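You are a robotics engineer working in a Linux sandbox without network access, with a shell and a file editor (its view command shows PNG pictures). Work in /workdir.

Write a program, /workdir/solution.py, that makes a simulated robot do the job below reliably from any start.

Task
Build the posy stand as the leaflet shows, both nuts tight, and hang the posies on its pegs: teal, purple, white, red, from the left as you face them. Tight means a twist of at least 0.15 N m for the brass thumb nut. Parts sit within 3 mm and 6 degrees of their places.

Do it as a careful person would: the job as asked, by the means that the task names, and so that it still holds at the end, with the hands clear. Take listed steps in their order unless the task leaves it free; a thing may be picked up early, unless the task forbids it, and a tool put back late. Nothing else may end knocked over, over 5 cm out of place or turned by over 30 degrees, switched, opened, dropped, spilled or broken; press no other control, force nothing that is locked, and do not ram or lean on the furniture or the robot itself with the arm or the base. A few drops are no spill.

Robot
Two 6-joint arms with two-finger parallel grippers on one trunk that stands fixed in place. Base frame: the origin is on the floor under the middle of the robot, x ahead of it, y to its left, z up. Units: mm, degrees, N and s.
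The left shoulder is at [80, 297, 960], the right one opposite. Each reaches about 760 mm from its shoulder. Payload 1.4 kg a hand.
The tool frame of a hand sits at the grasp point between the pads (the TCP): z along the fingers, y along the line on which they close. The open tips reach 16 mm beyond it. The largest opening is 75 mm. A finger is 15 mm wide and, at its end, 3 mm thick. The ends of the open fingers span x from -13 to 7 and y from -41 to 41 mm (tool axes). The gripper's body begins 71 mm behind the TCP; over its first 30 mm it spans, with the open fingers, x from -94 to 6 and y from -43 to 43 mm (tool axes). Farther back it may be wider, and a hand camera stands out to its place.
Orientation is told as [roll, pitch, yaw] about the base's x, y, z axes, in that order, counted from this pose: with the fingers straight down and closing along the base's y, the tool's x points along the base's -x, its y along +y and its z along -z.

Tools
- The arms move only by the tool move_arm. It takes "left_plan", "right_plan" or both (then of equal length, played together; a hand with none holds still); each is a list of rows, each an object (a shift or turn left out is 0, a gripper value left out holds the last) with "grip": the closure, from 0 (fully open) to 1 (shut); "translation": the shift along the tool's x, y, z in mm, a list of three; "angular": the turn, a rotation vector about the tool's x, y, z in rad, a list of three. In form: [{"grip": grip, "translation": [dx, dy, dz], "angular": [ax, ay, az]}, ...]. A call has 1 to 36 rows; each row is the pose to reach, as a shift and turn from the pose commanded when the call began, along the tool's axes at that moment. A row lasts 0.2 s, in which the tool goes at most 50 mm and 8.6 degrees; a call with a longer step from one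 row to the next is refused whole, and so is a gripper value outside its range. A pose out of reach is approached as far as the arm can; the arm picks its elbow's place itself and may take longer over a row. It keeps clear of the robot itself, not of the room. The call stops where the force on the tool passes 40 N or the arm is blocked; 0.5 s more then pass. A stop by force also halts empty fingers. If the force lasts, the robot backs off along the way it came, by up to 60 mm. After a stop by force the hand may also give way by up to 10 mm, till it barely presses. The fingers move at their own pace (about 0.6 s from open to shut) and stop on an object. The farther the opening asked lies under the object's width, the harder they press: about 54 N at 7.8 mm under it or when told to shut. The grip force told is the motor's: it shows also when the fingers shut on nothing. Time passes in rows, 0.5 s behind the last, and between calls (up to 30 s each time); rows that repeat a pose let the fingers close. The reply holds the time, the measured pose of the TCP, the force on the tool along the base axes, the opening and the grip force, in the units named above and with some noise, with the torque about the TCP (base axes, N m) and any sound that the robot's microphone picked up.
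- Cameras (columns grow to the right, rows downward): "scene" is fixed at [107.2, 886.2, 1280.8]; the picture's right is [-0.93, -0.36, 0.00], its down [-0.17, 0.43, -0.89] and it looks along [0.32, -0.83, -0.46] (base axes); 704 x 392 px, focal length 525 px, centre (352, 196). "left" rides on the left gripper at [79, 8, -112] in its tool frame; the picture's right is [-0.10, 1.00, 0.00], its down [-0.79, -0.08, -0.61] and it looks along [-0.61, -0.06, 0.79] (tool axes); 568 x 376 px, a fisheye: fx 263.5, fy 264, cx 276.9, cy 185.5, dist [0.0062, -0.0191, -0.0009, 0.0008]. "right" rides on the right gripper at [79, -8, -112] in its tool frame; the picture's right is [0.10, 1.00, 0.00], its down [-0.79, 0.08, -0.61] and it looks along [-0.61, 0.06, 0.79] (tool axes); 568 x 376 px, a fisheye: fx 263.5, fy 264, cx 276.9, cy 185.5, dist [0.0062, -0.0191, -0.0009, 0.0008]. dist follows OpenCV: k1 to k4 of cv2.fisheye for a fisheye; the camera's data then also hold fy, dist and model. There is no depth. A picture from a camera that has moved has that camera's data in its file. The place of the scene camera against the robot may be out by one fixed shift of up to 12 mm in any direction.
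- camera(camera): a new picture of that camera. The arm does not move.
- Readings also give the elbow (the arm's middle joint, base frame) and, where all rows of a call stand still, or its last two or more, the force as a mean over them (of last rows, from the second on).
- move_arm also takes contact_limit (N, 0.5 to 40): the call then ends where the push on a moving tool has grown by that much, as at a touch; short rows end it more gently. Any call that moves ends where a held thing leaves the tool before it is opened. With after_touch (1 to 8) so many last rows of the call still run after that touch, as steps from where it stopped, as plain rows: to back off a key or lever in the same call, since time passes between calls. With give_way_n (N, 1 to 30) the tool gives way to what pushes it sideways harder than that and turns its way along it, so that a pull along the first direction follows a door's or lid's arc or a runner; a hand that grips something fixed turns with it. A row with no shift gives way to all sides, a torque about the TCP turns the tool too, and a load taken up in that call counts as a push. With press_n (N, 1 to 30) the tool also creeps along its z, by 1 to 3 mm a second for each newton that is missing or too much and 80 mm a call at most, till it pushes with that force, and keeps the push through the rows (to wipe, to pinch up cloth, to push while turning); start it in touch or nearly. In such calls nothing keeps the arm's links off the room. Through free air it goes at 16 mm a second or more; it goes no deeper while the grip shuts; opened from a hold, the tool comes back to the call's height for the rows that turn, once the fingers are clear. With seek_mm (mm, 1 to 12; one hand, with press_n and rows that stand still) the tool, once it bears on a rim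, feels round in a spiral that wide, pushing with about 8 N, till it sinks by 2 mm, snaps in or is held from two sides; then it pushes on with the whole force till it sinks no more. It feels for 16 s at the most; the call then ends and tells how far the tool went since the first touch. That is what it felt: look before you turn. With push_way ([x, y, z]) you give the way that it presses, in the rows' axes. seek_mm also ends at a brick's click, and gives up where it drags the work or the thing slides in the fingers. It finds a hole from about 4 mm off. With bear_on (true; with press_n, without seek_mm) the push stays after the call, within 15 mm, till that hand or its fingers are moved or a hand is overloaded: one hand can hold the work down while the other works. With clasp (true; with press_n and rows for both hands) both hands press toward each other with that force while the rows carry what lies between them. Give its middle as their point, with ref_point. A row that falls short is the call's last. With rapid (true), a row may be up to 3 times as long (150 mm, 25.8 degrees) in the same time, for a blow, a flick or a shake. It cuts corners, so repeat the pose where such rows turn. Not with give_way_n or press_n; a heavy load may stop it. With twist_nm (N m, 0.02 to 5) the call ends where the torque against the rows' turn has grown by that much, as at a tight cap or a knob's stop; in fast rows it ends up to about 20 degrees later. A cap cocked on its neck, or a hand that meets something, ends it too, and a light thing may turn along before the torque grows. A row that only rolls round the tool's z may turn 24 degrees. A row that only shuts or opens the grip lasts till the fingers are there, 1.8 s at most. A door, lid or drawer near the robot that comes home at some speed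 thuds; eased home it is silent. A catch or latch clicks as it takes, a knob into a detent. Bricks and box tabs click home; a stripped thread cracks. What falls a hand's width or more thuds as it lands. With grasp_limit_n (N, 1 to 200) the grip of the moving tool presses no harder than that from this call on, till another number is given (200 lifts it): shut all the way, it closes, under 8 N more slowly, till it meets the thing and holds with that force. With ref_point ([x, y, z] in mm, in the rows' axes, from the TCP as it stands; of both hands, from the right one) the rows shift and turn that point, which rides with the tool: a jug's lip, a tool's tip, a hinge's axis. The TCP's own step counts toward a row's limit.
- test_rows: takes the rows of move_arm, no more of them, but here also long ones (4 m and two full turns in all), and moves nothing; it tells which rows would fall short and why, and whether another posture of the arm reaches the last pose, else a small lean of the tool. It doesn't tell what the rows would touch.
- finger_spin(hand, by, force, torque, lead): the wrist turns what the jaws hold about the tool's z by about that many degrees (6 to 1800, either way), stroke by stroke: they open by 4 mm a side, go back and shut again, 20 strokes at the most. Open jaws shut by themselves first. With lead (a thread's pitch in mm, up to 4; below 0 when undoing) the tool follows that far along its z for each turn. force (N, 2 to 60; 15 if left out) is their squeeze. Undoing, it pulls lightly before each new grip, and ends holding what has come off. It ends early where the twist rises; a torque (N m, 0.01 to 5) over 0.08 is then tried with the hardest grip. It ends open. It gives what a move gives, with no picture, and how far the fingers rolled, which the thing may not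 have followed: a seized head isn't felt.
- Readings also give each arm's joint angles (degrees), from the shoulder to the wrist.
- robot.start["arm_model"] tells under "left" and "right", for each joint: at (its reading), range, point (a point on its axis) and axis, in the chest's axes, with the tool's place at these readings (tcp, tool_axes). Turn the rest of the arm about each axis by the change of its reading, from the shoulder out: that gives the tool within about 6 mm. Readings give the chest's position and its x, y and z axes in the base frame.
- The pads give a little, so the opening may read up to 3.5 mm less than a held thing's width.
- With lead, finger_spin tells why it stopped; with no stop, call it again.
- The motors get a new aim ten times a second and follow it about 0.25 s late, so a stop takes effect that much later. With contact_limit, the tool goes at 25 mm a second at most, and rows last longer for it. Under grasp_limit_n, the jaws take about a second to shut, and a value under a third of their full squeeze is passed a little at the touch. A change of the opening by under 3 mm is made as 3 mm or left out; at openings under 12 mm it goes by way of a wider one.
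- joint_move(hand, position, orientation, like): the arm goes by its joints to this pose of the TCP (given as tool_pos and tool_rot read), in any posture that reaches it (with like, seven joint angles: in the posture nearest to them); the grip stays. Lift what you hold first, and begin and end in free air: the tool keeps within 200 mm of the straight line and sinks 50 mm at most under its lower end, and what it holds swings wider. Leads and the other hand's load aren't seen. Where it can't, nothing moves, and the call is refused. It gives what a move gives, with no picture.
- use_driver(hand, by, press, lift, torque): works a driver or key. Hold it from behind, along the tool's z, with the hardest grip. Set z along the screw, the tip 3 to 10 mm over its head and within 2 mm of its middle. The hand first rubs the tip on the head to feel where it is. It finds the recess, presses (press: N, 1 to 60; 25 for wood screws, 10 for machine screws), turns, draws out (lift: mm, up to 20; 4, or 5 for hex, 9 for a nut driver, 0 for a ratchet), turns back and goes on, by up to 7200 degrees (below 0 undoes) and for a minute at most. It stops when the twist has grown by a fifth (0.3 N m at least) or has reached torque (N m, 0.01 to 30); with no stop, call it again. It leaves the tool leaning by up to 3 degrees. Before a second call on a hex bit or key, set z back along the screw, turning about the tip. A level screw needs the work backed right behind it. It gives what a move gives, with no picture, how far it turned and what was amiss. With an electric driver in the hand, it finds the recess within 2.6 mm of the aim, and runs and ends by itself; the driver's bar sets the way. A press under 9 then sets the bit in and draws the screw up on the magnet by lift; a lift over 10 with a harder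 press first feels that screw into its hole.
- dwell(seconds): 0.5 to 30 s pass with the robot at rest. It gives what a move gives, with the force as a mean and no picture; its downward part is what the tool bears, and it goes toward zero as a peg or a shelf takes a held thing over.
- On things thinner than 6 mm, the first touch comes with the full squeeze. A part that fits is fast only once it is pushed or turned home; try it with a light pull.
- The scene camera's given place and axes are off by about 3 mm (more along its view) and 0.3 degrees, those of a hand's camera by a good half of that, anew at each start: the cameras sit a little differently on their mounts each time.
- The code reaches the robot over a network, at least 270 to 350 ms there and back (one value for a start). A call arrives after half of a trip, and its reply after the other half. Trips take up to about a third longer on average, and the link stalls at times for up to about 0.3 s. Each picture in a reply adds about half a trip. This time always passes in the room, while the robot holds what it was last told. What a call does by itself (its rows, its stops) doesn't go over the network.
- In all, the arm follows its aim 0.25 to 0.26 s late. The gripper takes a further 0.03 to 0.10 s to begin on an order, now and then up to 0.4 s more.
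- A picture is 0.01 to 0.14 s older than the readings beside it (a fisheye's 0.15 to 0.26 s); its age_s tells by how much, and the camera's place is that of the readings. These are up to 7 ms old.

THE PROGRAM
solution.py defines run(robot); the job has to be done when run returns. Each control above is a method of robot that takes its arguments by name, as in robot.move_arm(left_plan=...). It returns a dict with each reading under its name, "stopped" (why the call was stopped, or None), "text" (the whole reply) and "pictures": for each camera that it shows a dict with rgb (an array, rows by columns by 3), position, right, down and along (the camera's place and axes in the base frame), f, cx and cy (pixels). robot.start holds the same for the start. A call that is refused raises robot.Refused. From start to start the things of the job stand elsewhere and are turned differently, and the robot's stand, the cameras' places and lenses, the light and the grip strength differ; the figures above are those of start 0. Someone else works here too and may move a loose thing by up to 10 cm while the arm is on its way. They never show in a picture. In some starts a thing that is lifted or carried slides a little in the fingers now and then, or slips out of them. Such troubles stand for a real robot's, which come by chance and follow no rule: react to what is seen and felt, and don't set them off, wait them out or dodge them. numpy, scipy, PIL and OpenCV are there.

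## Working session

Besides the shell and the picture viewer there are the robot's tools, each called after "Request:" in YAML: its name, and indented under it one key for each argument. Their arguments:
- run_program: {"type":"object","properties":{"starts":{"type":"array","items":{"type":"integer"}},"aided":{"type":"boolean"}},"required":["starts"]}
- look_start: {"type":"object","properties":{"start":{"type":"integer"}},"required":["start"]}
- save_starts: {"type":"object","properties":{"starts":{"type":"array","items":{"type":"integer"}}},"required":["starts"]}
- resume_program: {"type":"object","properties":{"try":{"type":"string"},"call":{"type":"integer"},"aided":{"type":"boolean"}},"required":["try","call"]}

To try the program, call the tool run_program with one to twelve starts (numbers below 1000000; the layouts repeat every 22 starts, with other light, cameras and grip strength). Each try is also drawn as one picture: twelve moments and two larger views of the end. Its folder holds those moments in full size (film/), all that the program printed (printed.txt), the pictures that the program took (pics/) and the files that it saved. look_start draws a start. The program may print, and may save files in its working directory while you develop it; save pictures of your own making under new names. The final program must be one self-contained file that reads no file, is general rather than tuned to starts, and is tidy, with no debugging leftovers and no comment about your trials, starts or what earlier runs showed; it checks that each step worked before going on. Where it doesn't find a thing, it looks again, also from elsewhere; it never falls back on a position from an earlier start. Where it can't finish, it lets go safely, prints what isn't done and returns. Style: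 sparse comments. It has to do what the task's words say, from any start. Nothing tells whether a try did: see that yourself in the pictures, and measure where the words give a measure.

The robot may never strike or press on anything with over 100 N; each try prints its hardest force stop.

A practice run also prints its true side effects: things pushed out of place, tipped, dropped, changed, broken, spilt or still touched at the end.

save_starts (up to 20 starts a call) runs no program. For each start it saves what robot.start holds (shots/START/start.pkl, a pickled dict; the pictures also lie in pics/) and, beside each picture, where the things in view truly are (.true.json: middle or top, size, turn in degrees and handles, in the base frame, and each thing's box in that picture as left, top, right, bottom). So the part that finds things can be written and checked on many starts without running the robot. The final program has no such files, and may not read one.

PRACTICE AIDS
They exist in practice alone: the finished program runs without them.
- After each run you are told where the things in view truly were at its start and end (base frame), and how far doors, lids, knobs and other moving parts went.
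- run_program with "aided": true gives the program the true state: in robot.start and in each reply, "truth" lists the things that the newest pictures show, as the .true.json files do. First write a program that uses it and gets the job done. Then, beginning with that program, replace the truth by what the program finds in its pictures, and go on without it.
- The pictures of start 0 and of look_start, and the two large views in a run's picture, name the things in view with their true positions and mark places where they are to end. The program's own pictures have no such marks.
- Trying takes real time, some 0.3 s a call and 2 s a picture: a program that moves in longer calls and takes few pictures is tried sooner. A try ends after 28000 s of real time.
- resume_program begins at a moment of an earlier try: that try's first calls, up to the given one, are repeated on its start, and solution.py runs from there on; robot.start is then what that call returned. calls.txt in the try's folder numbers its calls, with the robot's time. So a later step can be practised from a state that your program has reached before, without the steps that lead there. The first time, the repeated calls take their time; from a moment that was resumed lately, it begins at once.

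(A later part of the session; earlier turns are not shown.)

```bash
cd /workdir/dev; cat src/a_geometry.py src/b_shapes.py
```

```text
"""Builds the posy stand and hangs the posies on it.

Edge models of the parts are fitted to the hand cameras' pictures. One Kalman filter holds the
parts' poses and the arms' calibration, and all moves are planned on that estimate.
Lengths are in mm; poses are 4x4 matrices, singly or in stacks.
"""
from contextlib import contextmanager, suppress
from copy import copy
from functools import lru_cache, partial
from itertools import product
from types import SimpleNamespace

import cv2
import numpy as np
from numpy.linalg import inv, norm
from scipy.spatial.transform import Rotation

X, Y, Z = np.eye(3)
DEG = np.pi / 180
TABLE = 740.0


# Geometry

def unit(v):
    return v / np.maximum(norm(v, axis=-1, keepdims=True), 1e-12)


def pose(R=np.eye(3), p=(0, 0, 0)):
    T = np.tile(np.eye(4), np.broadcast_shapes(np.shape(R)[:-2], np.shape(p)[:-1]) + (1, 1))
    T[..., :3, :3], T[..., :3, 3] = R, p
    return T


def shift(x=0.0, y=0.0, z=0.0):
    return pose(p=np.stack(np.broadcast_arrays(x, y, z), -1))


def spin(axis, degrees):
    K, a = np.cross(np.eye(3), axis), np.asarray(degrees)[..., None, None] * DEG
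    return pose(np.eye(3) + np.sin(a) * K + (1 - np.cos(a)) * (K @ K))


def about(point, axis, degrees):
    return pose(p=point) @ spin(axis, degrees) @ pose(p=-np.asarray(point))


def place(T):
    return T[..., :3, 3]


def carry(T, points):
    origin = place(T)[..., None, :] if np.ndim(points) > 1 else place(T)
    return np.asarray(points, float) @ np.swapaxes(T[..., :3, :3], -1, -2) + origin


def nudge(d):
    d = np.array(d, float)
    return pose(Rotation.from_rotvec(d[..., 3:]).as_matrix(), d[..., :3])


def nudge_of(T):
    return np.concatenate([place(T), Rotation.from_matrix(T[..., :3, :3]).as_rotvec()], -1)


def twists(T):
    """Maps small motions in the frame T to twists about the world's origin."""
    A = np.zeros((6, 6))
    A[:3, :3] = A[3:, 3:] = T[:3, :3]
    A[:3, 3:] = np.cross(place(T), T[:3, :3].T).T
    return A


def blend(A, B, shares):
    return A @ nudge(np.multiply.outer(shares, nudge_of(inv(A) @ B)))


def gap(A, B):
    """Distance and angle in degrees between two poses."""
    d = nudge_of(inv(A) @ B)
    return norm(d[..., :3], axis=-1), norm(d[..., 3:], axis=-1) / DEG


def yaw_of(T):
    return np.arctan2(T[..., 1, 0], T[..., 0, 0]) / DEG


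def wrap(degrees, period=360.0):
    return (degrees + period / 2) % period - period / 2


def hand_pose(p, yaw=0.0, pitch=0.0, roll=0.0):
    return pose(p=p) @ spin(Z, yaw) @ spin(Y, pitch) @ spin(X, roll) @ spin(Y, 180)


def scatter(mm, degrees):
    return np.r_[np.broadcast_to(mm, 3), np.broadcast_to(degrees, 3) * DEG]


def grid(*axes):
    return np.stack(np.meshgrid(*axes, indexing="ij"), -1).reshape(-1, len(axes)).astype(float)


def box(lo, hi):
    return np.array([lo, hi], float)


def corners(bounds):
    return grid(*bounds.T)


def lattice(bounds):
    return grid(*(np.linspace(lo, hi, 2 + int((hi - lo) / 18)) for lo, hi in bounds.T))


def box_distance(points, bounds):
    d = np.maximum(bounds[0] - points, points - bounds[1])
    return norm(np.maximum(d, 0), axis=-1) + np.minimum(d.max(-1), 0)


def crosses(starts, ends, bounds, grow=0.0):
    step = ends - starts
    step = np.where(np.abs(step) < 1e-9, 1e-9, step)
    a, b = (bounds[0] - grow - starts) / step, (bounds[1] + grow - starts) / step
    enter, leave = np.minimum(a, b).max(-1), np.maximum(a, b).min(-1)
    return (enter < leave) & (leave > 0) & (enter < 1)


class Chain:
    """Kinematics of one arm: base yaw, shoulder, elbow, wrist pitch, wrist yaw, roll."""
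    LINKS = np.array([[0, 0, 0], [20, 0, 0], [0, 0, 264], [245, 0, 60], [74, 0, 0], [0, 0, 0]], float)
    AXES = np.array([Z, Y, Y, Y, Z, X])
    TOOL = shift(166.25, 0, -44) @ spin(Y, 90)
    LOW = np.array([-140, -88, -64, -88, -88, -118]) * DEG
    HIGH = np.array([140, 118, 85, 88, 88, 118]) * DEG
    MASSES = ((1, (0, 0, 132), 1.4), (2, (122, 0, 30), 1.0), (3, (37, 0, 0), 0.45),
              (4, (36, 0, 0), 0.4), (6, (-40, 0, -90), 0.7))
    STIFFNESS = np.array([80, 80, 80, 10, 10, 10]) * 1e3

    def __init__(self, root):
        self.root = np.array(root, float)

    def frames(self, q):
        T, out = pose(p=self.root), []
        for i, (link, axis) in enumerate(zip(self.LINKS, self.AXES)):
            T = T @ pose(p=link) @ spin(axis, q[..., i] / DEG)
            out.append(T)
        return np.array(out + [T @ self.TOOL])

    def tool(self, q):
        return self.frames(q)[6]

    def screws(self, frames):
        axes = np.einsum("nij,nj->ni", frames[:6, :3, :3], self.AXES)
        return np.r_[np.cross(place(frames[:6]), axes).T, axes.T]

    def torques(self, frames, point, force):
        return self.screws(frames).T @ np.r_[force, np.cross(point, force)]

    def weights(self, q):
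        """Gravity's torque on each joint in N m."""
        frames = self.frames(q)
        return sum(self.torques(frames, carry(frames[link], p), -9.81e-3 * kg * Z) * (np.arange(6) <= link)
                   for link, p, kg in self.MASSES)

    def solve(self, T, offsets=0.0):
        """Joint angles for a tool pose, and the room to the nearest limit in degrees."""
        w = carry(T, (-44, 0, -166.25)) - self.root
        yaw = np.arctan2(w[..., 1], w[..., 0])
        R = spin(Z, -yaw / DEG) @ T
        dip = np.arctan2(-R[..., 2, 2], R[..., 0, 2])
        bend = np.arcsin(np.clip(R[..., 1, 2], -1, 1))
        s, c = np.sin(dip), np.cos(dip)
        roll = np.arctan2(s * R[..., 0, 1] + c * R[..., 2, 1], -s * R[..., 0, 0] - c * R[..., 2, 0])
        r, h = np.hypot(w[..., 0], w[..., 1]) - 20 - 74 * c, w[..., 2] + 74 * s
        upper, fore, d = 264.0, np.hypot(245, 60), np.hypot(r, h)
        at_shoulder = np.arccos(np.clip((upper ** 2 + d * d - fore ** 2) / (2 * upper * d), -1, 1))
        at_elbow = np.arccos(np.clip((upper ** 2 + fore ** 2 - d * d) / (2 * upper * fore), -1, 1))
        shoulder = np.arctan2(r, h) - at_shoulder
        elbow = np.pi / 2 - at_elbow + np.arctan2(60, 245)
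        q = np.stack([yaw, shoulder, elbow, dip - shoulder - elbow, bend, roll], -1) - offsets
        room = np.minimum(q - self.LOW, self.HIGH - q).min(-1) / DEG
        return q, np.minimum(room, (upper + fore - 4 - d) / 2)


# Shapes

RIM, CREASE, HOLE = range(3)
SPAN, BASE_TOP, RAIL_TOP, NUT_TOP, WAIST = 135.0, 26.0, 22.0, 14.0, 4.0
TENON, SHOULDER, STUD_TIP = 19.5, 194.4, 229.5
PEGS = (-90.0, -30.0, 30.0, 90.0)
PEG_ROOT, PEG_TIP = np.array([0, -11, 11.0]), np.array([0, -44, 17.6])
RING, RING_RADIUS, RING_WIRE = 53.6, 12.3, 1.9
COLOURS = ("teal", "purple", "white", "red")


class Outline:
    """Points on a part's edges as seen from an eye, with their tangent and inward directions."""

    def __init__(self, eye):
        self.eye, self.rows, self.blocks = eye, [], []

    def add(self, points, steps, inward, sort, seen=True):
        columns = [np.broadcast_to(v, points.shape) for v in (points, steps, inward)]
        self.rows.append(np.column_stack(columns + [np.full(len(points), sort)])
                         [np.broadcast_to(seen, len(points))])

    def line(self, p, q, inward, sort, count):
        pad = min(0.25, 3 / norm(q - p))
        self.add(p + np.outer(np.linspace(pad, 1 - pad, count), q - p), (q - p) / count, inward, sort)

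    def block(self, bounds, counts, open_end=None):
        self.blocks.append(bounds)
        for a, i, j in product(range(3), (0, 1), (0, 1)):
            b, c = (a + 1) % 3, (a + 2) % 3
            p = bounds[0].copy()
            p[b], p[c] = bounds[i, b], bounds[j, c]
            q = p.copy()
            q[a] = bounds[1, a]
            faces = np.eye(3)[[b, c]] * [[2 * i - 1], [2 * j - 1]]
            facing = faces @ unit(self.eye - (p + q) / 2)
            if facing.max() > 0 and not 0 < facing.min() < 0.12 and not p[0] == q[0] == open_end:
                self.line(p, q, -faces.sum(0), CREASE if facing.min() > 0 else RIM, counts[a])

    def circle(self, count):
        a = np.arange(count) * 2 * np.pi / count
        out = np.c_[np.cos(a), np.sin(a), 0 * a]
        return out, np.cross(Z, out) * 2 * np.pi / count

    def bore(self, centre, radius, way=1):
        out, steps = self.circle(8)
        self.add(centre + radius * out, radius * steps, -out, HOLE, way * unit(self.eye - centre)[2] > 0.3)

    def drum_end(self, radius, z, way, count, backdrop=None):
        """The circle at the end of an upright drum that faces this way."""
        out, steps = self.circle(count)
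        points, front, facing = radius * out + z * Z, out @ self.eye > radius, way * unit(self.eye - z * Z)[2]
        rim = front != (facing > 0)
        if backdrop is not None:
            rim &= ~crosses(points, 2 * points - self.eye, backdrop)
        self.add(points, radius * steps, -out if facing > 0 else -way * Z, RIM, rim)
        self.add(points, radius * steps, -out, CREASE, front & (0.15 < facing < 0.9))

    def rod(self, p, q, radius, count, tip=True):
        along = unit(q - p)
        side = unit(np.cross(along, self.eye - p))
        for s in (-1, 1):
            self.line(p + s * radius * side, q + s * radius * side, -s * side, RIM, count)
        if tip:
            facing = along @ unit(self.eye - q)
            far = unit(np.cross(side, along)) * -np.sign(facing * (np.cross(side, along) @ (self.eye - q)))
            self.add((q + 0.7 * radius * far)[None], 2 * radius * side, -along, RIM, abs(facing) < 0.8)

    def result(self):
        rows = np.vstack(self.rows)
        for bounds in self.blocks:
            rows = rows[~crosses(rows[:, :3], self.eye, bounds, -0.3)]
        return rows[:, :3], rows[:, 3:6], rows[:, 6:9], rows[:, 9].astype(int)


def draw_base(o):
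    o.block(BASE.solids[0], (30, 10, 3))
    square = 7.3 * np.array([[-1, -1, 0], [1, -1, 0], [1, 1, 0], [-1, 1, 0]])
    for x, i in product((-SPAN, SPAN), range(4)):
        centre, p, q = np.array([x, 0, BASE_TOP]), square[i - 1], square[i]
        if o.eye[2] > BASE_TOP + 0.15 * norm(o.eye - centre):
            o.line(centre + p, centre + q, -p - q, HOLE, 3)


def draw_post(o):
    o.block(POST.solids[0], (22, 5, 5))
    o.block(POST.solids[1], (4, 3, 3), open_end=TENON)
    o.rod(SHOULDER * X, STUD_TIP * X, 3.0, 6)


def draw_rail(o):
    o.block(RAIL.solids[0], (30, 4, 4))
    for x in (-SPAN, SPAN):
        o.bore(np.array([x, 0, RAIL_TOP]), 3.6)
        o.bore(x * X, 3.6, -1)
    for x in PEGS:
        o.rod(PEG_ROOT + x * X, PEG_TIP + x * X, 2.0, 4)


def draw_nut(o):
    """A disc with a collar below it."""
    o.blocks += [box((-x, -y, WAIST), (x, y, NUT_TOP)) for x, y in ((11, 4.5), (8.4, 8.4), (4.5, 11))]
    o.blocks.append(box((-5, -5, 0), (5, 5, WAIST)))
    o.drum_end(11.9, NUT_TOP, 1, 24)
    o.drum_end(11.9, WAIST, -1, 24)
    o.drum_end(7.0, 0, -1, 16, box((-11, -11, WAIST), (11, 11, NUT_TOP)))
    for radius, low, high, count, steep in ((11.9, WAIST, NUT_TOP, 4, 0.93), (7.0, 0, WAIST, 2, 0.3)):
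        if abs(unit(o.eye)[2]) < steep:
            o.rod(low * Z, high * Z, radius, count, tip=False)
    o.bore(NUT_TOP * Z, 2.75)
    o.bore(0 * Z, 2.75, -1)


def draw_posy(o):
    out, steps = o.circle(20)
    points = RING * X + RING_RADIUS * out
    side = unit(np.cross(steps, o.eye - points))
    for s in (-1, 1):
        o.add(points + s * RING_WIRE * side, RING_RADIUS * steps, -s * side, RIM, out[:, 0] > -0.7)
    o.rod(10 * X, 38 * X, 6.0, 7, tip=False)


class Kind:
    """rest is the origin's height when the part lies; extras are the thin bits around its solids.

    The core is a box within its wood, twine or brass, whose hue lies in the given range.
    """

    def __init__(self, name, draw, rest, width, weight, hues, core, solids, extras=()):
        self.name, self.draw, self.rest, self.width, self.weight = name, draw, rest, width, weight
        self.hues, self.core, self.centre = hues, grid(*np.linspace(*core, 4).T), core.mean(0)
        self.middle, self.solids, self.boxes = solids[0].mean(0), solids, solids + list(extras)
        self.cloud = np.vstack([lattice(b) for b in self.boxes])
        self.length = np.ptp(self.cloud[:, 0])


BASE = Kind("base", draw_base, 0, 90, 4.8, (0.5, 0.8), box((-110, -20, 6), (110, 20, 20)),
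            [box((-160, -45, 0), (160, 45, BASE_TOP))])
POST = Kind("post", draw_post, 11, 22, 0.66, (0.2, 0.57), box((30, -5, -5), (184, 5, 5)),
            [box((TENON, -11, -11), (SHOULDER, 11, 11)), box((0, -7, -7), (TENON, 7, 7))],
            [box((SHOULDER, -3, -3), (STUD_TIP, 3, 3))])
RAIL = Kind("rail", draw_rail, 0, 22, 1.0, (0.5, 0.8), box((-120, -5, 6), (120, 5, 16)),
            [box((-152, -11, 0), (152, 11, RAIL_TOP))], [box((x - 2, -44, 9), (x + 2, -11, 20)) for x in PEGS])
NUT = Kind("nut", draw_nut, 0, 23, 0.3, (-1, 0.41), box((-6, -6, 6), (6, 6, 12)),
           [box((-10.5, -10.5, 0), (10.5, 10.5, NUT_TOP))])
POSY = Kind("posy", draw_posy, 11, 12, 0.15, (0.35, 0.65), box((12, -2, -2), (36, 2, 2)),
            [box((-69, -22, -11), (-15, 22, 11)), box((-15, -12, -9), (6, 12, 9))],
            [box((6, -6, -6), (40, 6, 6)), box((40, -14, -2), (68, 14, 2))])

STUD_TOP = BASE_TOP - TENON + STUD_TIP
RAIL_SEAT = shift(z=BASE_TOP - TENON + SHOULDER)
# What rises over the base: the posts, the rail with its pegs, the hanging posies.
FRAME = [box((-148, -13, 0), (-122, 13, STUD_TOP + 4)), box((122, -13, 0), (148, 13, STUD_TOP + 4)),
         box((-152, -45, 195), (152, 11, 225)), box((-115, -40, 80), (115, -15, 225))]

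# A finger's sections: z, its back edge's x, its thickness.
FINGER = np.array([[16, -8, 3], [8, -13, 3.5], [-2, -20, 5], [-12, -27, 7], [-27, -36, 14],
                   [-43, -45, 20], [-55, -53, 24], [-68, -60, 24]])
PALM = grid(np.linspace(-94, 6, 5), np.linspace(-46, 46, 7), (-61, -80, -101))
# Balls round the rest of the arm: frame, centre, radius.
BALLS = np.array([[1, 0, 0, z, 48] for z in (0, 65, 130, 195, 264)]
                 + [[2, x, 0, 60, 42] for x in (50, 100, 150, 200, 245)]
                 + [[3, 70, 0, z, 42] for z in (0, 40)]
                 + [[6, -44, 0, z, 36] for z in (-120, -150)]
                 + [[6, x, 0, -118, 9] for x in (10, 30, 50)] + [[6, 82, 0, -118, 24]], float)


def finger(side, opening, sections=FINGER):
    return np.array([[x, side * (opening / 2 + y), z] for z, back, thick in sections
                     for x in (6, (6 + back) / 2, back) for y in (0, thick)])
```

```bash
cd /workdir/dev; cat src/c_vision.py src/e_search.py
```

```text
# Pictures

def sample(image, uv):
    flat = uv.reshape(len(uv), -1, 2).astype(np.float32)
    values = cv2.remap(image, flat, None, cv2.INTER_LINEAR, borderMode=cv2.BORDER_REPLICATE)
    return values.reshape(uv.shape[:-1] + image.shape[2:])


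def ramp(value, low, high):
    return np.clip((value - low) / (high - low), 0, 1)


def warmth(rgb):
    return (rgb[..., 0] - rgb[..., 2]) / (rgb[..., 0] + rgb[..., 2] + 20)


def yellowness(rgb):
    r, g, b = np.moveaxis(rgb, -1, 0)
    return (g - b - np.maximum(r - g, 3 * (g - r))) / (r + b + 20)


def woodiness(rgb):
    """Sunlight warms the table a little, so bright things must be warmer, or yellower, to count as wood or brass."""
    return np.maximum(ramp(warmth(rgb) - 0.06 * ramp(rgb[..., 0], 90, 170), 0.03, 0.12),
                      ramp(yellowness(rgb), 0.025, 0.065)).astype(np.float32)


def balanced(rgb):
    """Makes the table grey, and gives brass that glares its yellow back."""
    tones = cv2.blur(rgb, (5, 5))[::4, ::4].reshape(-1, 3)
    tones = tones[(tones.min(1) > 70) & (tones.max(1) < 240)]
    tints, cast = np.log(tones / tones.mean(1, keepdims=True)), np.zeros(3)
    for radius in (0.2, 0.1, 0.05, 0.04):
        near = norm(tints - cast, axis=1) < radius
        if near.sum() > 50:
            cast = np.median(tints[near], 0)
    glare = ramp(rgb[..., :2].min(-1), 235, 252)
    return (rgb / np.exp(cast) * (1 - glare[..., None] * [0, 0, 0.35])).astype(np.float32)


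class View:
    """One fisheye picture, with the distance at which the robot itself blocks each pixel."""

    def __init__(self, picture):
        self.focal = np.array([picture["f"], picture["fy"]])
        self.centre, self.dist = np.array([picture["cx"], picture["cy"]]), picture["dist"]
        self.rgb = cv2.GaussianBlur(balanced(picture["rgb"].astype(np.float32)), (0, 0), 0.5)
        self.wood, self.burnt = woodiness(self.rgb), np.float32(picture["rgb"][..., 0] > 245)
        self.size = np.array(self.wood.shape[::-1])
        rows, columns = np.indices(self.wood.shape)
        inside = np.hypot(columns - self.centre[0], rows - self.centre[1]) < 1.05 * self.focal[0]
        inside[:4] = inside[-4:] = inside[:, :4] = inside[:, -4:] = False
        self.free = np.where(inside, 1e4, 0).astype(np.float32)

    def project(self, points):
        r = np.maximum(np.hypot(points[..., 0], points[..., 1]), 1e-9)
        angle = np.arctan2(r, points[..., 2])
        bent = angle * np.polyval(np.r_[self.dist[::-1], 1], np.minimum(angle, 1.5) ** 2)
        return points[..., :2] * (bent / r)[..., None] * self.focal + self.centre

    def cover(self, points, margin):
        ahead, mask = points[points[:, 2] > 0], np.zeros(self.free.shape, np.uint8)
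        if len(ahead) > 2:
            hull = cv2.convexHull(np.int32(self.project(ahead).round()))
            cv2.fillConvexPoly(mask, hull, 1)
            cv2.polylines(mask, [hull], True, 1, 2 * margin + 1)
        return mask > 0

    def block(self, points):
        np.minimum(self.free, norm(points, axis=1).min(), out=self.free, where=self.cover(points, 3))

    def without(self, things):
        """A copy in which these things aren't wood any more; on the base, what is paler than it is."""
        view, red = copy(self), self.rgb[..., 0]
        view.wood = self.wood.copy()
        for kind, T in things:
            for mask in (self.cover(carry(T, lattice(b)), 1) for b in kind.boxes):
                if mask.any():
                    view.wood[mask] = ramp(red[mask] / np.median(red[mask] + 1), 1.25, 1.6) if kind is BASE else 0.3
        return view

    def shows(self, points):
        pixel = np.clip(self.project(points).round().astype(int), 0, self.size - 1)
        return norm(points, axis=-1) < self.free[pixel[..., 1], pixel[..., 0]]

    def edges(self, uv, normal, sort, reach):
        """Offset along each inward normal to the likeliest edge of its sort, and that edge's quality."""
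        t, side = np.arange(-reach - 2, reach + 2.01, 0.5), normal[:, None, ::-1] * [-1, 1]
        line = uv[:, None] + t[:, None] * normal[:, None]
        rgb = sum(sample(self.rgb, line + k * side) for k in (-1, 0, 1)) / 3
        light, t = rgb.mean(2), t[4:-4]
        level = light.mean(1, keepdims=True) + 20

        def rise(a, k):
            return a[:, 4 + k:a.shape[1] - 4 + k] - a[:, 4 - k:a.shape[1] - 4 - k]

        tint = rgb[..., 0] - rgb[..., 2]
        step = np.hypot(rise(light, 1), 1.5 * rise(tint, 1)) / level
        warmer = np.maximum(rise(warmth(rgb), 3), 0.5 * rise(tint, 3) / level)
        gate = np.choose(sort[:, None], [0.15 + ramp(warmer, 0, 0.08), 0.6, 0.05 + ramp(-rise(light, 3) / level, 0, 0.15)])
        peak = np.zeros(step.shape, bool)
        peak[:, 1:-1] = (step[:, 1:-1] >= step[:, :-2]) & (step[:, 1:-1] > step[:, 2:])
        quality = ramp(step, 0, 0.08) * gate * peak
        merit = quality * (0.6 + np.minimum(step, 0.3)) * np.exp(-0.5 * (t / (0.8 * reach)) ** 2)
        row, i = np.arange(len(uv)), np.clip(merit.argmax(1), 1, len(t) - 2)
        a, b, c = step[row, i - 1], step[row, i], step[row, i + 1]
        return t[i] + np.clip(0.25 * (a - c) / np.minimum(a - 2 * b + c, -1e-9), -0.5, 0.5), quality[row, i]


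def trace(view, kind, T, others):
    """The visible edge points of a part at the pose T in the camera's frame."""
    outline = Outline(place(inv(T)))
    kind.draw(outline)
    local, steps, inward, sort = outline.result()
    points = carry(T, local)
    seen = view.shows(points)
    for other, U in others:
        back = inv(U)
        start, eye = carry(back, points), place(back)
        for bounds in other.solids:
            seen &= ~crosses(start, eye, bounds, 0.7)
            sort[(sort == RIM) & crosses(start, 5 * start - 4 * eye, bounds, 1.5)] = CREASE
    if seen.sum() < 8:
        return None
    local, points, uv = local[seen], points[seen], view.project(points[seen])
    slope = np.stack([view.project(points + 0.01 * axis) - uv for axis in T[:3, :3].T], 2) / 0.01
    tangent = np.einsum("nij,nj->ni", slope, steps[seen])
    normal = unit(tangent[:, ::-1] * [1, -1])
    normal *= np.where(np.einsum("ni,nij,nj->n", normal, slope, inward[seen]) < 0, -1, 1)[:, None]
    motion = np.concatenate([slope, np.cross(local[:, None], slope)], 2)
    return SimpleNamespace(pose=T, uv=uv, normal=normal, sort=sort[seen], motion=motion, share=seen.mean(), local=local,
                           across=np.einsum("ni,nij->nj", normal, motion),
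                           weight=np.minimum(norm(tangent, axis=1) / 2.5, 1))


def rough_fit(view, edges, roots, rng, count=900):
    """Anneals a swarm drawn from the prior toward the rims of wood and brass. Gives its best member."""
    uv, normal, weight, sort = (np.concatenate([getattr(e, n) for e in edges]) for n in ("uv", "normal", "weight", "sort"))
    motion = np.concatenate([e.motion @ root for e, root in zip(edges, roots)])
    doubt = norm(np.einsum("ni,nij->nj", normal, motion), axis=1)
    chosen = rng.permutation(np.flatnonzero((sort == RIM) & (norm(motion, axis=(1, 2)) > 1.5)))[:260]
    if len(chosen) < 8:
        return np.zeros(motion.shape[2])
    uv, normal, weight = uv[chosen], normal[chosen], weight[chosen] / weight[chosen].sum()
    modes = np.linalg.svd(motion[chosen].reshape(2 * len(uv), -1), full_matrices=False)[2][:8].T
    motion, size = (motion[chosen] @ modes).reshape(2 * len(uv), -1), modes.shape[1]
    best, spread = np.zeros((1, size)), 1.2 * np.eye(size)
    for width in (10, 7, 5, 3.5, 2.5, 1.7, 1.2, 1):
        if width > 1.2 * np.percentile(doubt[chosen], 90):
            continue
        wood = cv2.GaussianBlur(view.wood, (0, 0), 0.7 * width)
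        swarm = best[rng.integers(len(best), size=count)] + rng.standard_normal((count, size)) @ spread.T
        swarm[:len(best)] = best
        at = uv + (swarm @ motion.T).reshape(count, -1, 2)
        merit = (sample(wood, at + width * normal) - sample(wood, at - width * normal)) @ weight
        best = swarm[np.argsort(0.003 * (swarm ** 2).sum(1) - merit)[:25]]
        spread = np.linalg.cholesky(inv(motion.T @ motion / len(uv) / (0.7 * width) ** 2 + 4 * np.eye(size)))
    return modes @ best[0]


def weigh(edge, error, scale):
    """What the edge points tell of a pose, allowing for a common swelling of the rim by blur."""
    A = np.c_[edge.across, edge.sort == RIM]
    w = edge.weight * edge.quality / (1 + (error / scale) ** 2) ** 2 / 0.5 ** 2
    info, pull = (A.T * w) @ A, (A.T * w) @ edge.offset
    swell = info[:6, 6] / (info[6, 6] + 1 / 0.25 ** 2)
    return info[:6, :6] - np.outer(swell, info[6, :6]), pull[:6] - swell * pull[6]


def judge(edge, error):
    """The share of the edges that match: in all, for the least confirmed motion, and on the weakest stretch."""
    hit = (np.abs(error) < 1.2) * ramp(edge.quality, 0.2, 0.5)
    w = edge.weight * np.where(edge.sort == CREASE, 0.3, 1)
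    A = edge.across * scatter(1.5, 1.5)
    every, matched = (A.T * w) @ A + 3 * np.eye(6), (A.T * w * hit) @ A + 3 * np.eye(6)
    stretch = np.int32(edge.local[:, 0] / 30 + 6.5)
    return (hit @ w / w.sum(), np.linalg.eigvals(inv(every) @ matched).real.min(),
            np.min((np.bincount(stretch, w * hit) + 1) / (np.bincount(stretch, w) + 1)))


def fit(view, items, prior, others, rng):
    """Fits the edges of several parts together, each a kind and a pose, under their joint prior."""
    def traces(d):
        posed = [(kind, T @ nudge(step)) for (kind, T), step in zip(items, d)]
        return [trace(view, *item, others + posed[:i] + posed[i + 1:]) for i, item in enumerate(posed)]

    count, root, firmness = len(items), np.linalg.cholesky(prior), inv(prior)
    d, reaches = np.zeros((count, 6)), (3, 2.5, 2, 2)
    edges, roots = traces(d), root.reshape(count, 6, -1)
    doubt = max([np.percentile(norm(e.across @ r, axis=1), 90) for e, r in zip(edges, roots) if e], default=0)
    if doubt > 1.5:
        d = roots @ rough_fit(view, [e for e in edges if e], [r for e, r in zip(edges, roots) if e], rng)
    for reach in (6, 4) * int(doubt > 3) + reaches:
        edges, step = traces(d), np.zeros((count, 6))
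        for e in filter(None, edges):
            e.offset, e.quality = view.edges(e.uv, e.normal, e.sort, reach)
        for scale in (0.6 * reach, 0.45 * reach, 0.35 * reach):
            info, pull = firmness.copy(), -firmness @ d.ravel()
            for i, e in enumerate(edges):
                if e:
                    e.info, e.pull = weigh(e, e.offset - e.across @ step[i], scale)
                    info[6 * i:6 * i + 6, 6 * i:6 * i + 6] += e.info
                    pull[6 * i:6 * i + 6] += e.pull
            step = np.linalg.solve(info, pull).reshape(count, 6)
        d = d + step
    for e, last in zip(edges, step):
        if e:
            e.match, e.firm, e.weakest = judge(e, e.offset - e.across @ last)
            e.good = e.match > (0.6 if e.firm > 0.3 else 0.72)
    return edges


# Finding things afresh

CELL, AREA = 3.0, box((150, -450), (780, 520))


@lru_cache(None)
def template(kind, yaw):
    """Weights on the table's grid: positive on the part's wood or brass, negative around it."""
    reach = int(np.abs(kind.boxes).max() / CELL) + 9
    ticks = np.arange(-reach, reach + 1) * CELL
    p = carry(spin(Z, -yaw), grid(ticks, ticks, [0]))[:, :2]
    away = np.min([box_distance(p, b[:, :2]) for b in kind.boxes], 0)
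    core, band = np.min([box_distance(p, b[:, :2]) for b in kind.solids], 0) < -2, (away > 7) & (away < 19)
    if kind is POSY:
        ring = np.hypot(p[:, 0] - RING, p[:, 1])
        core = (box_distance(p, box((12, -4), (40, 4))) < 0) | (np.abs(ring - RING_RADIUS) < 2)
        band = (band & (p[:, 0] > 10)) | (ring < 6)
    return (core / core.sum() - band / band.sum()).reshape(len(ticks), -1).astype(np.float32)


def candidates(view, camera, kind, count=8):
    """Poses on the table at which the picture, seen from above, looks like the part."""
    margin = np.abs(kind.boxes).max() + 25
    xs, ys = (np.arange(lo - margin, hi + margin, CELL) for lo, hi in AREA.T)
    cells = grid(xs, ys, [TABLE + 13]).reshape(len(xs), len(ys), 3)
    points = carry(inv(camera), cells)
    red, wood = np.moveaxis(sample(np.dstack([view.rgb[..., 0], view.wood]), view.project(points)), -1, 0)
    seen = view.shows(points) & (camera[2, 3] - TABLE > 0.35 * norm(points, axis=-1))
    if kind in (POST, RAIL) and (seen & (wood < 0.2)).any():
        pale = ramp(red / np.median(red[seen & (wood < 0.2)] + 1), 0.9, 1.4)
        wood = wood * (0.5 + 0.5 * (pale if kind is POST else 1 - pale))
    wood = np.where(seen, wood, 0.3).astype(np.float32)
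    yaws = {"nut": [0], "base": range(0, 180, 4), "rail": range(0, 180, 3),
            "post": range(0, 360, 4), "posy": range(0, 360, 8)}[kind.name]
    merits = np.array([cv2.filter2D(wood, -1, template(kind, yaw)) for yaw in yaws])
    best = np.where(box_distance(cells[..., :2], AREA) < 0, merits.max(0), 0)
    for _ in range(count):
        i, j = np.unravel_index(best.argmax(), best.shape)
        if best[i, j] < 0.3:
            return
        T = shift(xs[i], ys[j], TABLE + kind.rest) @ spin(Z, yaws[merits[:, i, j].argmax()])
        yield T
        best[box_distance(carry(inv(T), cells)[..., :2], 0.6 * np.abs(kind.boxes).max((0, 1))[:2] * [[-1], [1]]) < 14] = 0


def rests(kind, astray):
    """The ways in which a part may lie, in the frame of its usual one."""
    turns = spin(Z, (0, 180) if kind in (POST, RAIL) else [0])
    if astray and kind is RAIL:
        turns = np.vstack([turns @ spin(X, roll) for roll in (0, -90, 180)])
    if astray and kind is NUT:
        turns = np.vstack([spin(X, (0, 180)), shift(z=4) @ spin(Z, range(0, 360, 45)) @ spin(X, 90)])
    return pose(p=kind.middle) @ turns @ pose(p=-kind.middle)


def alike(kind, A, B):
    """Whether two poses show the part lying the same way."""
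    axes = {NUT: [2], RAIL: [0, 2]}.get(kind, [0])
    return np.all((A[:3, axes] * B[:3, axes]).sum(0) > 0.85)


def merit(view, kind, edge):
    """How surely a fit shows this kind of part: it must be near, and match all along and, unless burnt out, in hue."""
    if not edge or edge.weight.sum() < 18:
        return 0.0
    uv = view.project(carry(edge.pose, kind.core)[None])
    r, g, b = np.median(sample(view.rgb, uv)[0], 0)
    hue, far = (r - g) / max(r - b, 1), norm(carry(edge.pose, kind.centre)) - 450 - kind.length
    off_hue = max(hue - kind.hues[1], (kind.hues[0] - hue) * (sample(view.burnt, uv).mean() < 0.3), 0)
    return min(edge.match, edge.weakest + 0.3, edge.firm + 0.35, edge.share) - 2 * off_hue - max(far, 0) / 500


def tones(view, T, points, others=()):
    points = carry(T, points)
    seen = view.shows(points)
    for other, U in others:
        seen &= ~crosses(carry(inv(U), points), place(inv(U)), other.solids[0], 1)
    return sample(view.rgb, view.project(points[None]))[0][seen] if seen.mean() > 0.6 else None


def label_side(view, T, others):
    """+1 where the base's -y face bears the label, -1 where the other does, 0 where it can't be told."""
    eye = place(inv(T))
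    side = -np.sign(eye[1])
    middle, ends = (tones(view, T, grid(xs, [-45 * side], (12, 15, 18)), others)
                    for xs in (np.arange(-36, 37, 4), (-110, -100, -90, -80, 80, 90, 100, 110)))
    if middle is None or ends is None or abs(eye[1]) - 45 < 0.3 * norm(eye):
        return 0
    contrast = np.percentile(middle[:, 2], 70) / np.percentile(ends[:, 2], 70)
    return side if contrast > 1.8 else -side if contrast < 1.4 else 0


def posy_colour(view, T):
    rgb = tones(view, T, grid(np.arange(-62, -22, 2), np.arange(-12, 13, 2), [6]))
    if rgb is None:
        return None
    r, g, b = rgb.T + 8
    shares = {"red": np.mean((r > 1.7 * g) & (g < 1.25 * b)), "purple": np.mean((b > 1.25 * g) & (r > 0.98 * g)),
              "teal": np.mean((g > 1.18 * r) & (b > 1.12 * r) & (b < 1.15 * g))}
    colour = max(shares, key=shares.get)
    if shares[colour] > 0.25:
        return colour
    return "white" if shares[colour] < 0.15 and g.std() > 0.15 * g.mean() and np.mean(r > 1.25 * b) < 0.25 else None


class World:
    """The arms and the parts, kept up to date from pictures."""

    def __init__(self, start):
        self.state, self.rng = Filter(), np.random.default_rng(0)
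        self.left, self.right = self.arms = [Arm(self.state, *a, start) for a in (("left", 1), ("right", -1))]
        self.base, self.rail = Part(self.state, BASE, "base"), Part(self.state, RAIL, "rail")
        self.posts = [Part(self.state, POST, "post") for _ in range(2)]
        self.nuts = [Part(self.state, NUT, "nut") for _ in range(2)]
        self.posies = [Part(self.state, POSY, colour) for colour in COLOURS]
        self.parts = [self.base, self.rail] + self.posts + self.posies + self.nuts

    def other(self, arm):
        return self.right if arm is self.left else self.left

    def view(self, arm, picture):
        view, to_camera = View(picture), inv(arm.camera.pose)
        for owner in self.arms:
            hand, rest = owner.pieces()
            for cloud in hand + (rest[-6:-4] if owner is arm else rest):
                view.block(carry(to_camera, cloud))
        return view

    def around(self, arm, parts):
        to_camera = inv(arm.camera.pose)
        return [(p.kind, to_camera @ p.pose) for p in self.parts if p.known and p not in parts]

    def accept(self, arm, part, edge):
        # Errors of the models and the lens limit what one picture can tell.
        floor = np.diag(scatter(0.08 + 4e-4 * norm(place(edge.pose)), 0.06) ** 2)
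        soften = inv(np.eye(6) + edge.info @ floor)
        self.state.learn(arm.camera, part, edge.pose, soften @ edge.info, soften @ edge.pull)

    def measure(self, view, arm, parts, strict=False):
        """For each part: True where it is seen, False where it should show but doesn't, else None."""
        poses, prior = self.state.doubt(arm.camera, parts)
        edges = fit(view, [(p.kind, T) for p, T in zip(parts, poses)], prior, self.around(arm, parts), self.rng)
        shown = {p: e for p, e in zip(parts, edges) if e and e.weight.sum() > 8}
        agreed = sum(e.weight.sum() * (e.match - 0.65) for e in shown.values()) > 0
        seen = dict.fromkeys(parts)
        for part, edge in shown.items():
            part.edge = edge
            good = merit(view, part.kind, edge) > 0.78 if strict else agreed and edge.good
            seen[part] = True if good else False if edge.share > 0.5 else None
            if good:
                self.accept(arm, part, edge)
        return seen

    def recognise(self, view, camera, kind, T, astray, around):
        """Fits each way in which the part may lie at T. Gives the best fit, its merit and its lead over the others."""
        ray = place(camera) - carry(T, kind.centre)
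        ray, starts = ray / ray[2], T @ rests(kind, astray)
        spread = np.diag(scatter((6, 6, 8), (2, 2, 4)))
        if astray:
            spread = np.c_[np.diag(scatter((5, 5, 4), (10, 10, 12) if kind.length < 200 else (4, 4, 4))), np.r_[8 * ray, 0, 0, 0]]
            if self.base.known and box_distance(carry(inv(self.base.pose), carry(T, kind.centre) + BASE_TOP * ray)[:2],
                                                BASE.solids[0][:, :2]) < kind.length / 3:
                starts = np.vstack([pose(p=height * ray) @ starts for height in (0, BASE_TOP / 2, BASE_TOP)])
        roots = [level(kind, start) @ spread for start in starts]
        fits = [fit(view, [(kind, inv(camera) @ start)], root @ root.T, around, self.rng)[0] for start, root in zip(starts, roots)]
        best = max(fits, key=partial(merit, view, kind))
        rivals = [e.match for e in fits if best and e and not alike(kind, e.pose, best.pose)]
        return best, merit(view, kind, best), best and best.match - max(rivals, default=0)

    def search(self, view, arm, parts):
        """Looks for these parts of one kind, and takes up or makes sure of those that it finds."""
        kind, wanted, camera = parts[0].kind, list(parts), arm.camera.pose
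        astray, bar = any(p.astray for p in parts), 0.78 - min(0.1, 0.004 * max(p.searches for p in parts))
        view = view.without([(k, U) for k, U in self.around(arm, parts) if k.length >= kind.length])
        for T in candidates(view, camera, kind):
            around = [(k, U) for k, U in self.around(arm, wanted) if not (astray and k is BASE)]
            best, worth, lead = self.recognise(view, camera, kind, T, astray, around)
            side = worth > bar and (label_side(view, best.pose, around) if kind is BASE else 1)
            if side < 0:
                best, = fit(view, [(kind, best.pose @ spin(Z, 180))], np.diag(scatter(0.6, 0.3) ** 2), around, self.rng)
            if not side or not best:
                continue
            T, colour = camera @ best.pose, kind is POSY and posy_colour(view, best.pose)
            centre = carry(T, kind.centre)
            there = [p for p in self.parts if p.kind is kind and p.known and norm(carry(p.pose, kind.centre) - centre) < 18]
            for part in there or [p for p in wanted if not p.known]:
                if part in wanted and (kind is not POSY or colour == part.name):
                    if not there or not alike(kind, T, part.pose):
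                        part.take_up(T)
                        part.seen_from = place(camera)
                        self.accept(arm, part, best)
                    part.sure = lead > 0.04 and unit(part.seen_from - centre) @ unit(place(camera) - centre) < 0.975
                    wanted.remove(part)
                    break
            if not wanted:
                return

    def observe(self, view, arm):
        """Updates all known parts and looks for the others. Gives the outcome for each."""
        known = [p for p in self.parts if p.known and (self.base.known or not p.rides_on(self.base))]
        seen = self.measure(view, arm, known) if known else {}
        for part in [p for p in known if seen[p] is False]:
            seen.update(self.measure(view, arm, [part], not any(seen.values())))
            if seen[part] is False and not part.sure:
                part.lose()
                del seen[part]
        if any(seen.values()) or False not in seen.values():
            for kind in (RAIL, BASE, POST, POSY, NUT):
                missing = [p for p in self.parts if p.kind is kind and not p.sure]
                if missing:
                    self.search(view, arm, missing)
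            for part in [p for p in self.parts if not p.known]:
                part.odds *= 1 - 0.8 * self.coverage(view, arm)
        return seen

    def coverage(self, view, arm):
        """How well the picture shows each place on the table and its surroundings."""
        camera = arm.camera.pose
        around = Part.PLACES[:, None] + grid((-55, 0, 55), (-55, 0, 55), [0])
        rays = place(camera) - Part.PLACES
        return (view.shows(carry(inv(camera), around)).all(1) * ramp(unit(rays)[:, 2], 0.45, 0.8)
                * ramp(norm(rays, axis=1), 520, 380))
```

```bash
cd /workdir/dev; cat src/d_filter.py
```

```text
# Estimation

class Filter:
    def __init__(self):
        self.x, self.P = np.zeros(0), np.zeros((0, 0))

    def add(self, deviation, mean=0.0):
        block = slice(len(self.x), len(self.x) + len(deviation))
        self.x, self.P = np.pad(self.x, (0, len(deviation))), np.pad(self.P, (0, len(deviation)))
        self.x[block], self.P[block, block] = mean, np.diag(np.square(deviation))
        return block

    def loosen(self, block, deviation, keep=1.0):
        self.x[block] *= keep
        self.P[block] *= keep
        self.P[:, block] *= keep
        root = np.diag(deviation) if np.ndim(deviation) == 1 else deviation
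        self.P[block, block] += root @ root.T

    def between(self, a, b):
        """b's pose in the frame of a (None: the world), and its slope in b's frame."""
        A, slope_a = a.locate() if a else (np.eye(4), 0)
        B, slope_b = b.locate()
        return inv(A) @ B, twists(inv(B)) @ (slope_b - slope_a)

    def doubt(self, a, bodies):
        """The bodies' poses in the frame of a, and their joint covariance."""
        poses, slopes = zip(*(self.between(a, b) for b in bodies))
        H = np.vstack(slopes)
        return poses, H @ self.P @ H.T + np.diag(np.tile(scatter(0.15, 0.05) ** 2, len(bodies)))

    def learn(self, a, b, T, info, pull):
        start = self.x.copy()
        for _ in range(2):
            now, H = self.between(a, b)
            gain = self.P @ H.T @ inv(np.eye(6) + info @ H @ self.P @ H.T)
            self.x = start + gain @ (pull + info @ (H @ (self.x - start) - nudge_of(inv(T) @ now)))
        self.P -= gain @ info @ H @ self.P
        self.P = (self.P + self.P.T) / 2


class Body:
    """A pose in the filter, riding on a parent (None: the world)."""

    def __init__(self, state, parent, local, deviation):
        self.state, self.parent, self.local = state, parent, local
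        self.block = state.add(deviation)

    def locate(self):
        T, H = self.parent.locate() if self.parent else (np.eye(4), np.zeros((6, len(self.state.x))))
        T = T @ self.offset
        H[:, self.block] += twists(T)
        return T, H

    @property
    def pose(self):
        return (self.parent.pose if self.parent else np.eye(4)) @ self.offset

    @property
    def offset(self):
        return self.local @ nudge(self.state.x[self.block])

    def reset(self, parent, local, deviation):
        self.parent, self.local = parent, local
        self.state.loosen(self.block, deviation, keep=0.0)

    def loosen(self, deviation):
        self.state.loosen(self.block, deviation)

    def rides_on(self, other):
        return self.parent is other or (isinstance(self.parent, Body) and self.parent.rides_on(other))


class Part(Body):
    """A part is known once a look has shown it, and sure once a second look agrees.

    Until then its odds tell for each of the PLACES how likely it is to lie there.
    One that has gone astray may lie on any side, or on something else.
    """
    PLACES = grid(np.arange(200, 690, 30), np.arange(-390, 460, 30), [TABLE])

    def __init__(self, state, kind, name):
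        super().__init__(state, None, np.eye(4), np.ones(6))
        self.kind, self.name, self.known, self.sure, self.astray = kind, name, False, False, False
        self.odds, self.misses, self.searches = np.ones(len(self.PLACES)), 0, 0
        self.seen_from, self.lay_as = None, np.eye(4)

    def near(self, point, radius):
        return np.exp(-0.5 * (norm(self.PLACES[:, :2] - point[:2], axis=1) / radius) ** 2)

    def lose(self):
        if self.sure:
            self.odds = 0.01 + self.near(carry(self.pose, self.kind.middle), 80)
            self.astray, self.misses, self.searches = self.kind is not BASE, 0, 0
        self.lay(self.pose, 40, 30)
        self.known = self.sure = False

    def lay(self, T, mm, degrees):
        """Starts afresh from a place on the table."""
        height, tilt = (0.8, 2.0) if self.kind is POSY else (0.15, 0.1)
        self.reset(None, lying(self.kind, T), scatter((mm, mm, height), (tilt, tilt, degrees)))
        self.known = True

    def take_up(self, T):
        if self.astray:
            self.reset(None, T, scatter(15, 10))
            self.known = True
        else:
            self.lay(T, 40, 15)


def upset(kind, T):
    return kind in (RAIL, NUT) and T[2, 2] < 0.75


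def level(kind, T):
    """Maps motions about the part's centre, along the axes in which T is given, to its own frame."""
    return twists(pose(T[:3, :3].T, kind.centre))


def lying(kind, T):
    return shift(T[0, 3], T[1, 3], TABLE + kind.rest) @ spin(Z, yaw_of(T))


def camera_pose(picture):
    u, _, v = np.linalg.svd(np.array([picture["right"], picture["down"], picture["along"]]).T)
    return pose(u @ v, picture["position"])


class Arm:
    """Where an arm truly is: its readings, corrected by the calibration in the filter."""
    STRAY, BACKLASH = scatter(0.7, 0.13), np.array([0.07, 0.015, 0.015, 0.03, 0.06, 0.06]) * DEG

    def __init__(self, state, name, side, start):
        self.state, self.name, self.side, self.chain = state, name, side, Chain((60, 300 * side, 960))
        self.offsets = state.add(np.array([2, 2, 2, 2.5, 2.5, 2.5]) * DEG, np.array([0, 1.3, 0, 0, 0, 0]) * DEG)
        self.flex = state.add(np.array([1e-3, 0.03, 0.03, 0.25, 0.3, 0.4]) * DEG,
                              np.array([0, 0.035, 0.01, 0.4, 0.6, 0.3]) * DEG)
        self.stand = state.add(scatter((7, 4, 4), (0.4, 0.7, 0.1)), scatter(0, (0, -1.3, 0)))
        self.stray, self.backlash = state.add(self.STRAY), state.add(self.BACKLASH)
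        self.aim = self.reading(start)
        self.q, self.opening, self.held = self.chain.solve(self.aim)[0], start[name + "_gripper_width"], None
        self.bias, self.twist = np.zeros(6), 0.0
        self.camera = Body(state, self, np.eye(4), scatter(1.5, 0.2))

    def reading(self, reply):
        return hand_pose(reply[self.name + "_tool_pos"], *reply[self.name + "_tool_rot"][::-1])

    def follow(self, T, driven):
        q = self.chain.solve(T)[0]
        if driven:
            for block, deviation, keep in ((self.stray, self.STRAY, np.exp(-norm(q - self.q) / 0.6 - 0.015)),
                                           (self.backlash, self.BACKLASH, 0.5)):
                self.state.loosen(block, deviation * np.sqrt(1 - keep ** 2), keep)
        self.q = q

    def frames(self, q, load=None):
        x, root = self.state.x, pose(p=self.chain.root)
        load = self.chain.weights(q.reshape(-1, 6)[-1]) if load is None else load
        angles = q + x[self.offsets] + x[self.backlash] + x[self.flex] * load
        frames = root @ nudge(x[self.stand]) @ inv(root) @ self.chain.frames(angles)
        frames[6] = frames[6] @ nudge(x[self.stray])
        return frames

    def locate(self):
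        load = self.chain.weights(self.q)
        frames, H = self.frames(self.q, load), np.zeros((6, len(self.state.x)))
        H[:, self.offsets] = H[:, self.backlash] = self.chain.screws(frames)
        H[:, self.flex] = H[:, self.offsets] * load
        H[:, self.stand], H[:, self.stray] = twists(pose(p=self.chain.root)), twists(frames[6])
        return frames[6], H

    @property
    def pose(self):
        return self.frames(self.q)[6]

    def joints(self, T):
        """The joint readings at which the tool truly is at T, and the room to the limits."""
        guess = T
        for _ in range(3):
            q = self.chain.solve(guess)[0]
            guess = self.chain.tool(q) @ inv(self.frames(q)[6]) @ T
        q, room = self.chain.solve(guess)
        return q, np.where(norm(place(self.frames(q)[6] - T), axis=-1) < 3, room, -9)

    def room(self, T):
        """A quick guess of that room."""
        x, root = self.state.x, pose(p=self.chain.root)
        return self.chain.solve(root @ inv(root @ nudge(x[self.stand])) @ T, x[self.offsets])[1]

    def pieces(self):
        """Convex clouds of points that cover the arm."""
        frames = self.frames(self.q)
        hand = [finger(s, self.opening, part) for s in (-1, 1) for part in (FINGER[:4], FINGER[3:])] + [PALM]
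        ball = unit(grid(*[(-1, 0, 1)] * 3))
        return ([carry(frames[6], cloud) for cloud in hand],
                [carry(frames[int(b[0])], b[1:4] + b[4] * ball) for b in BALLS])
```

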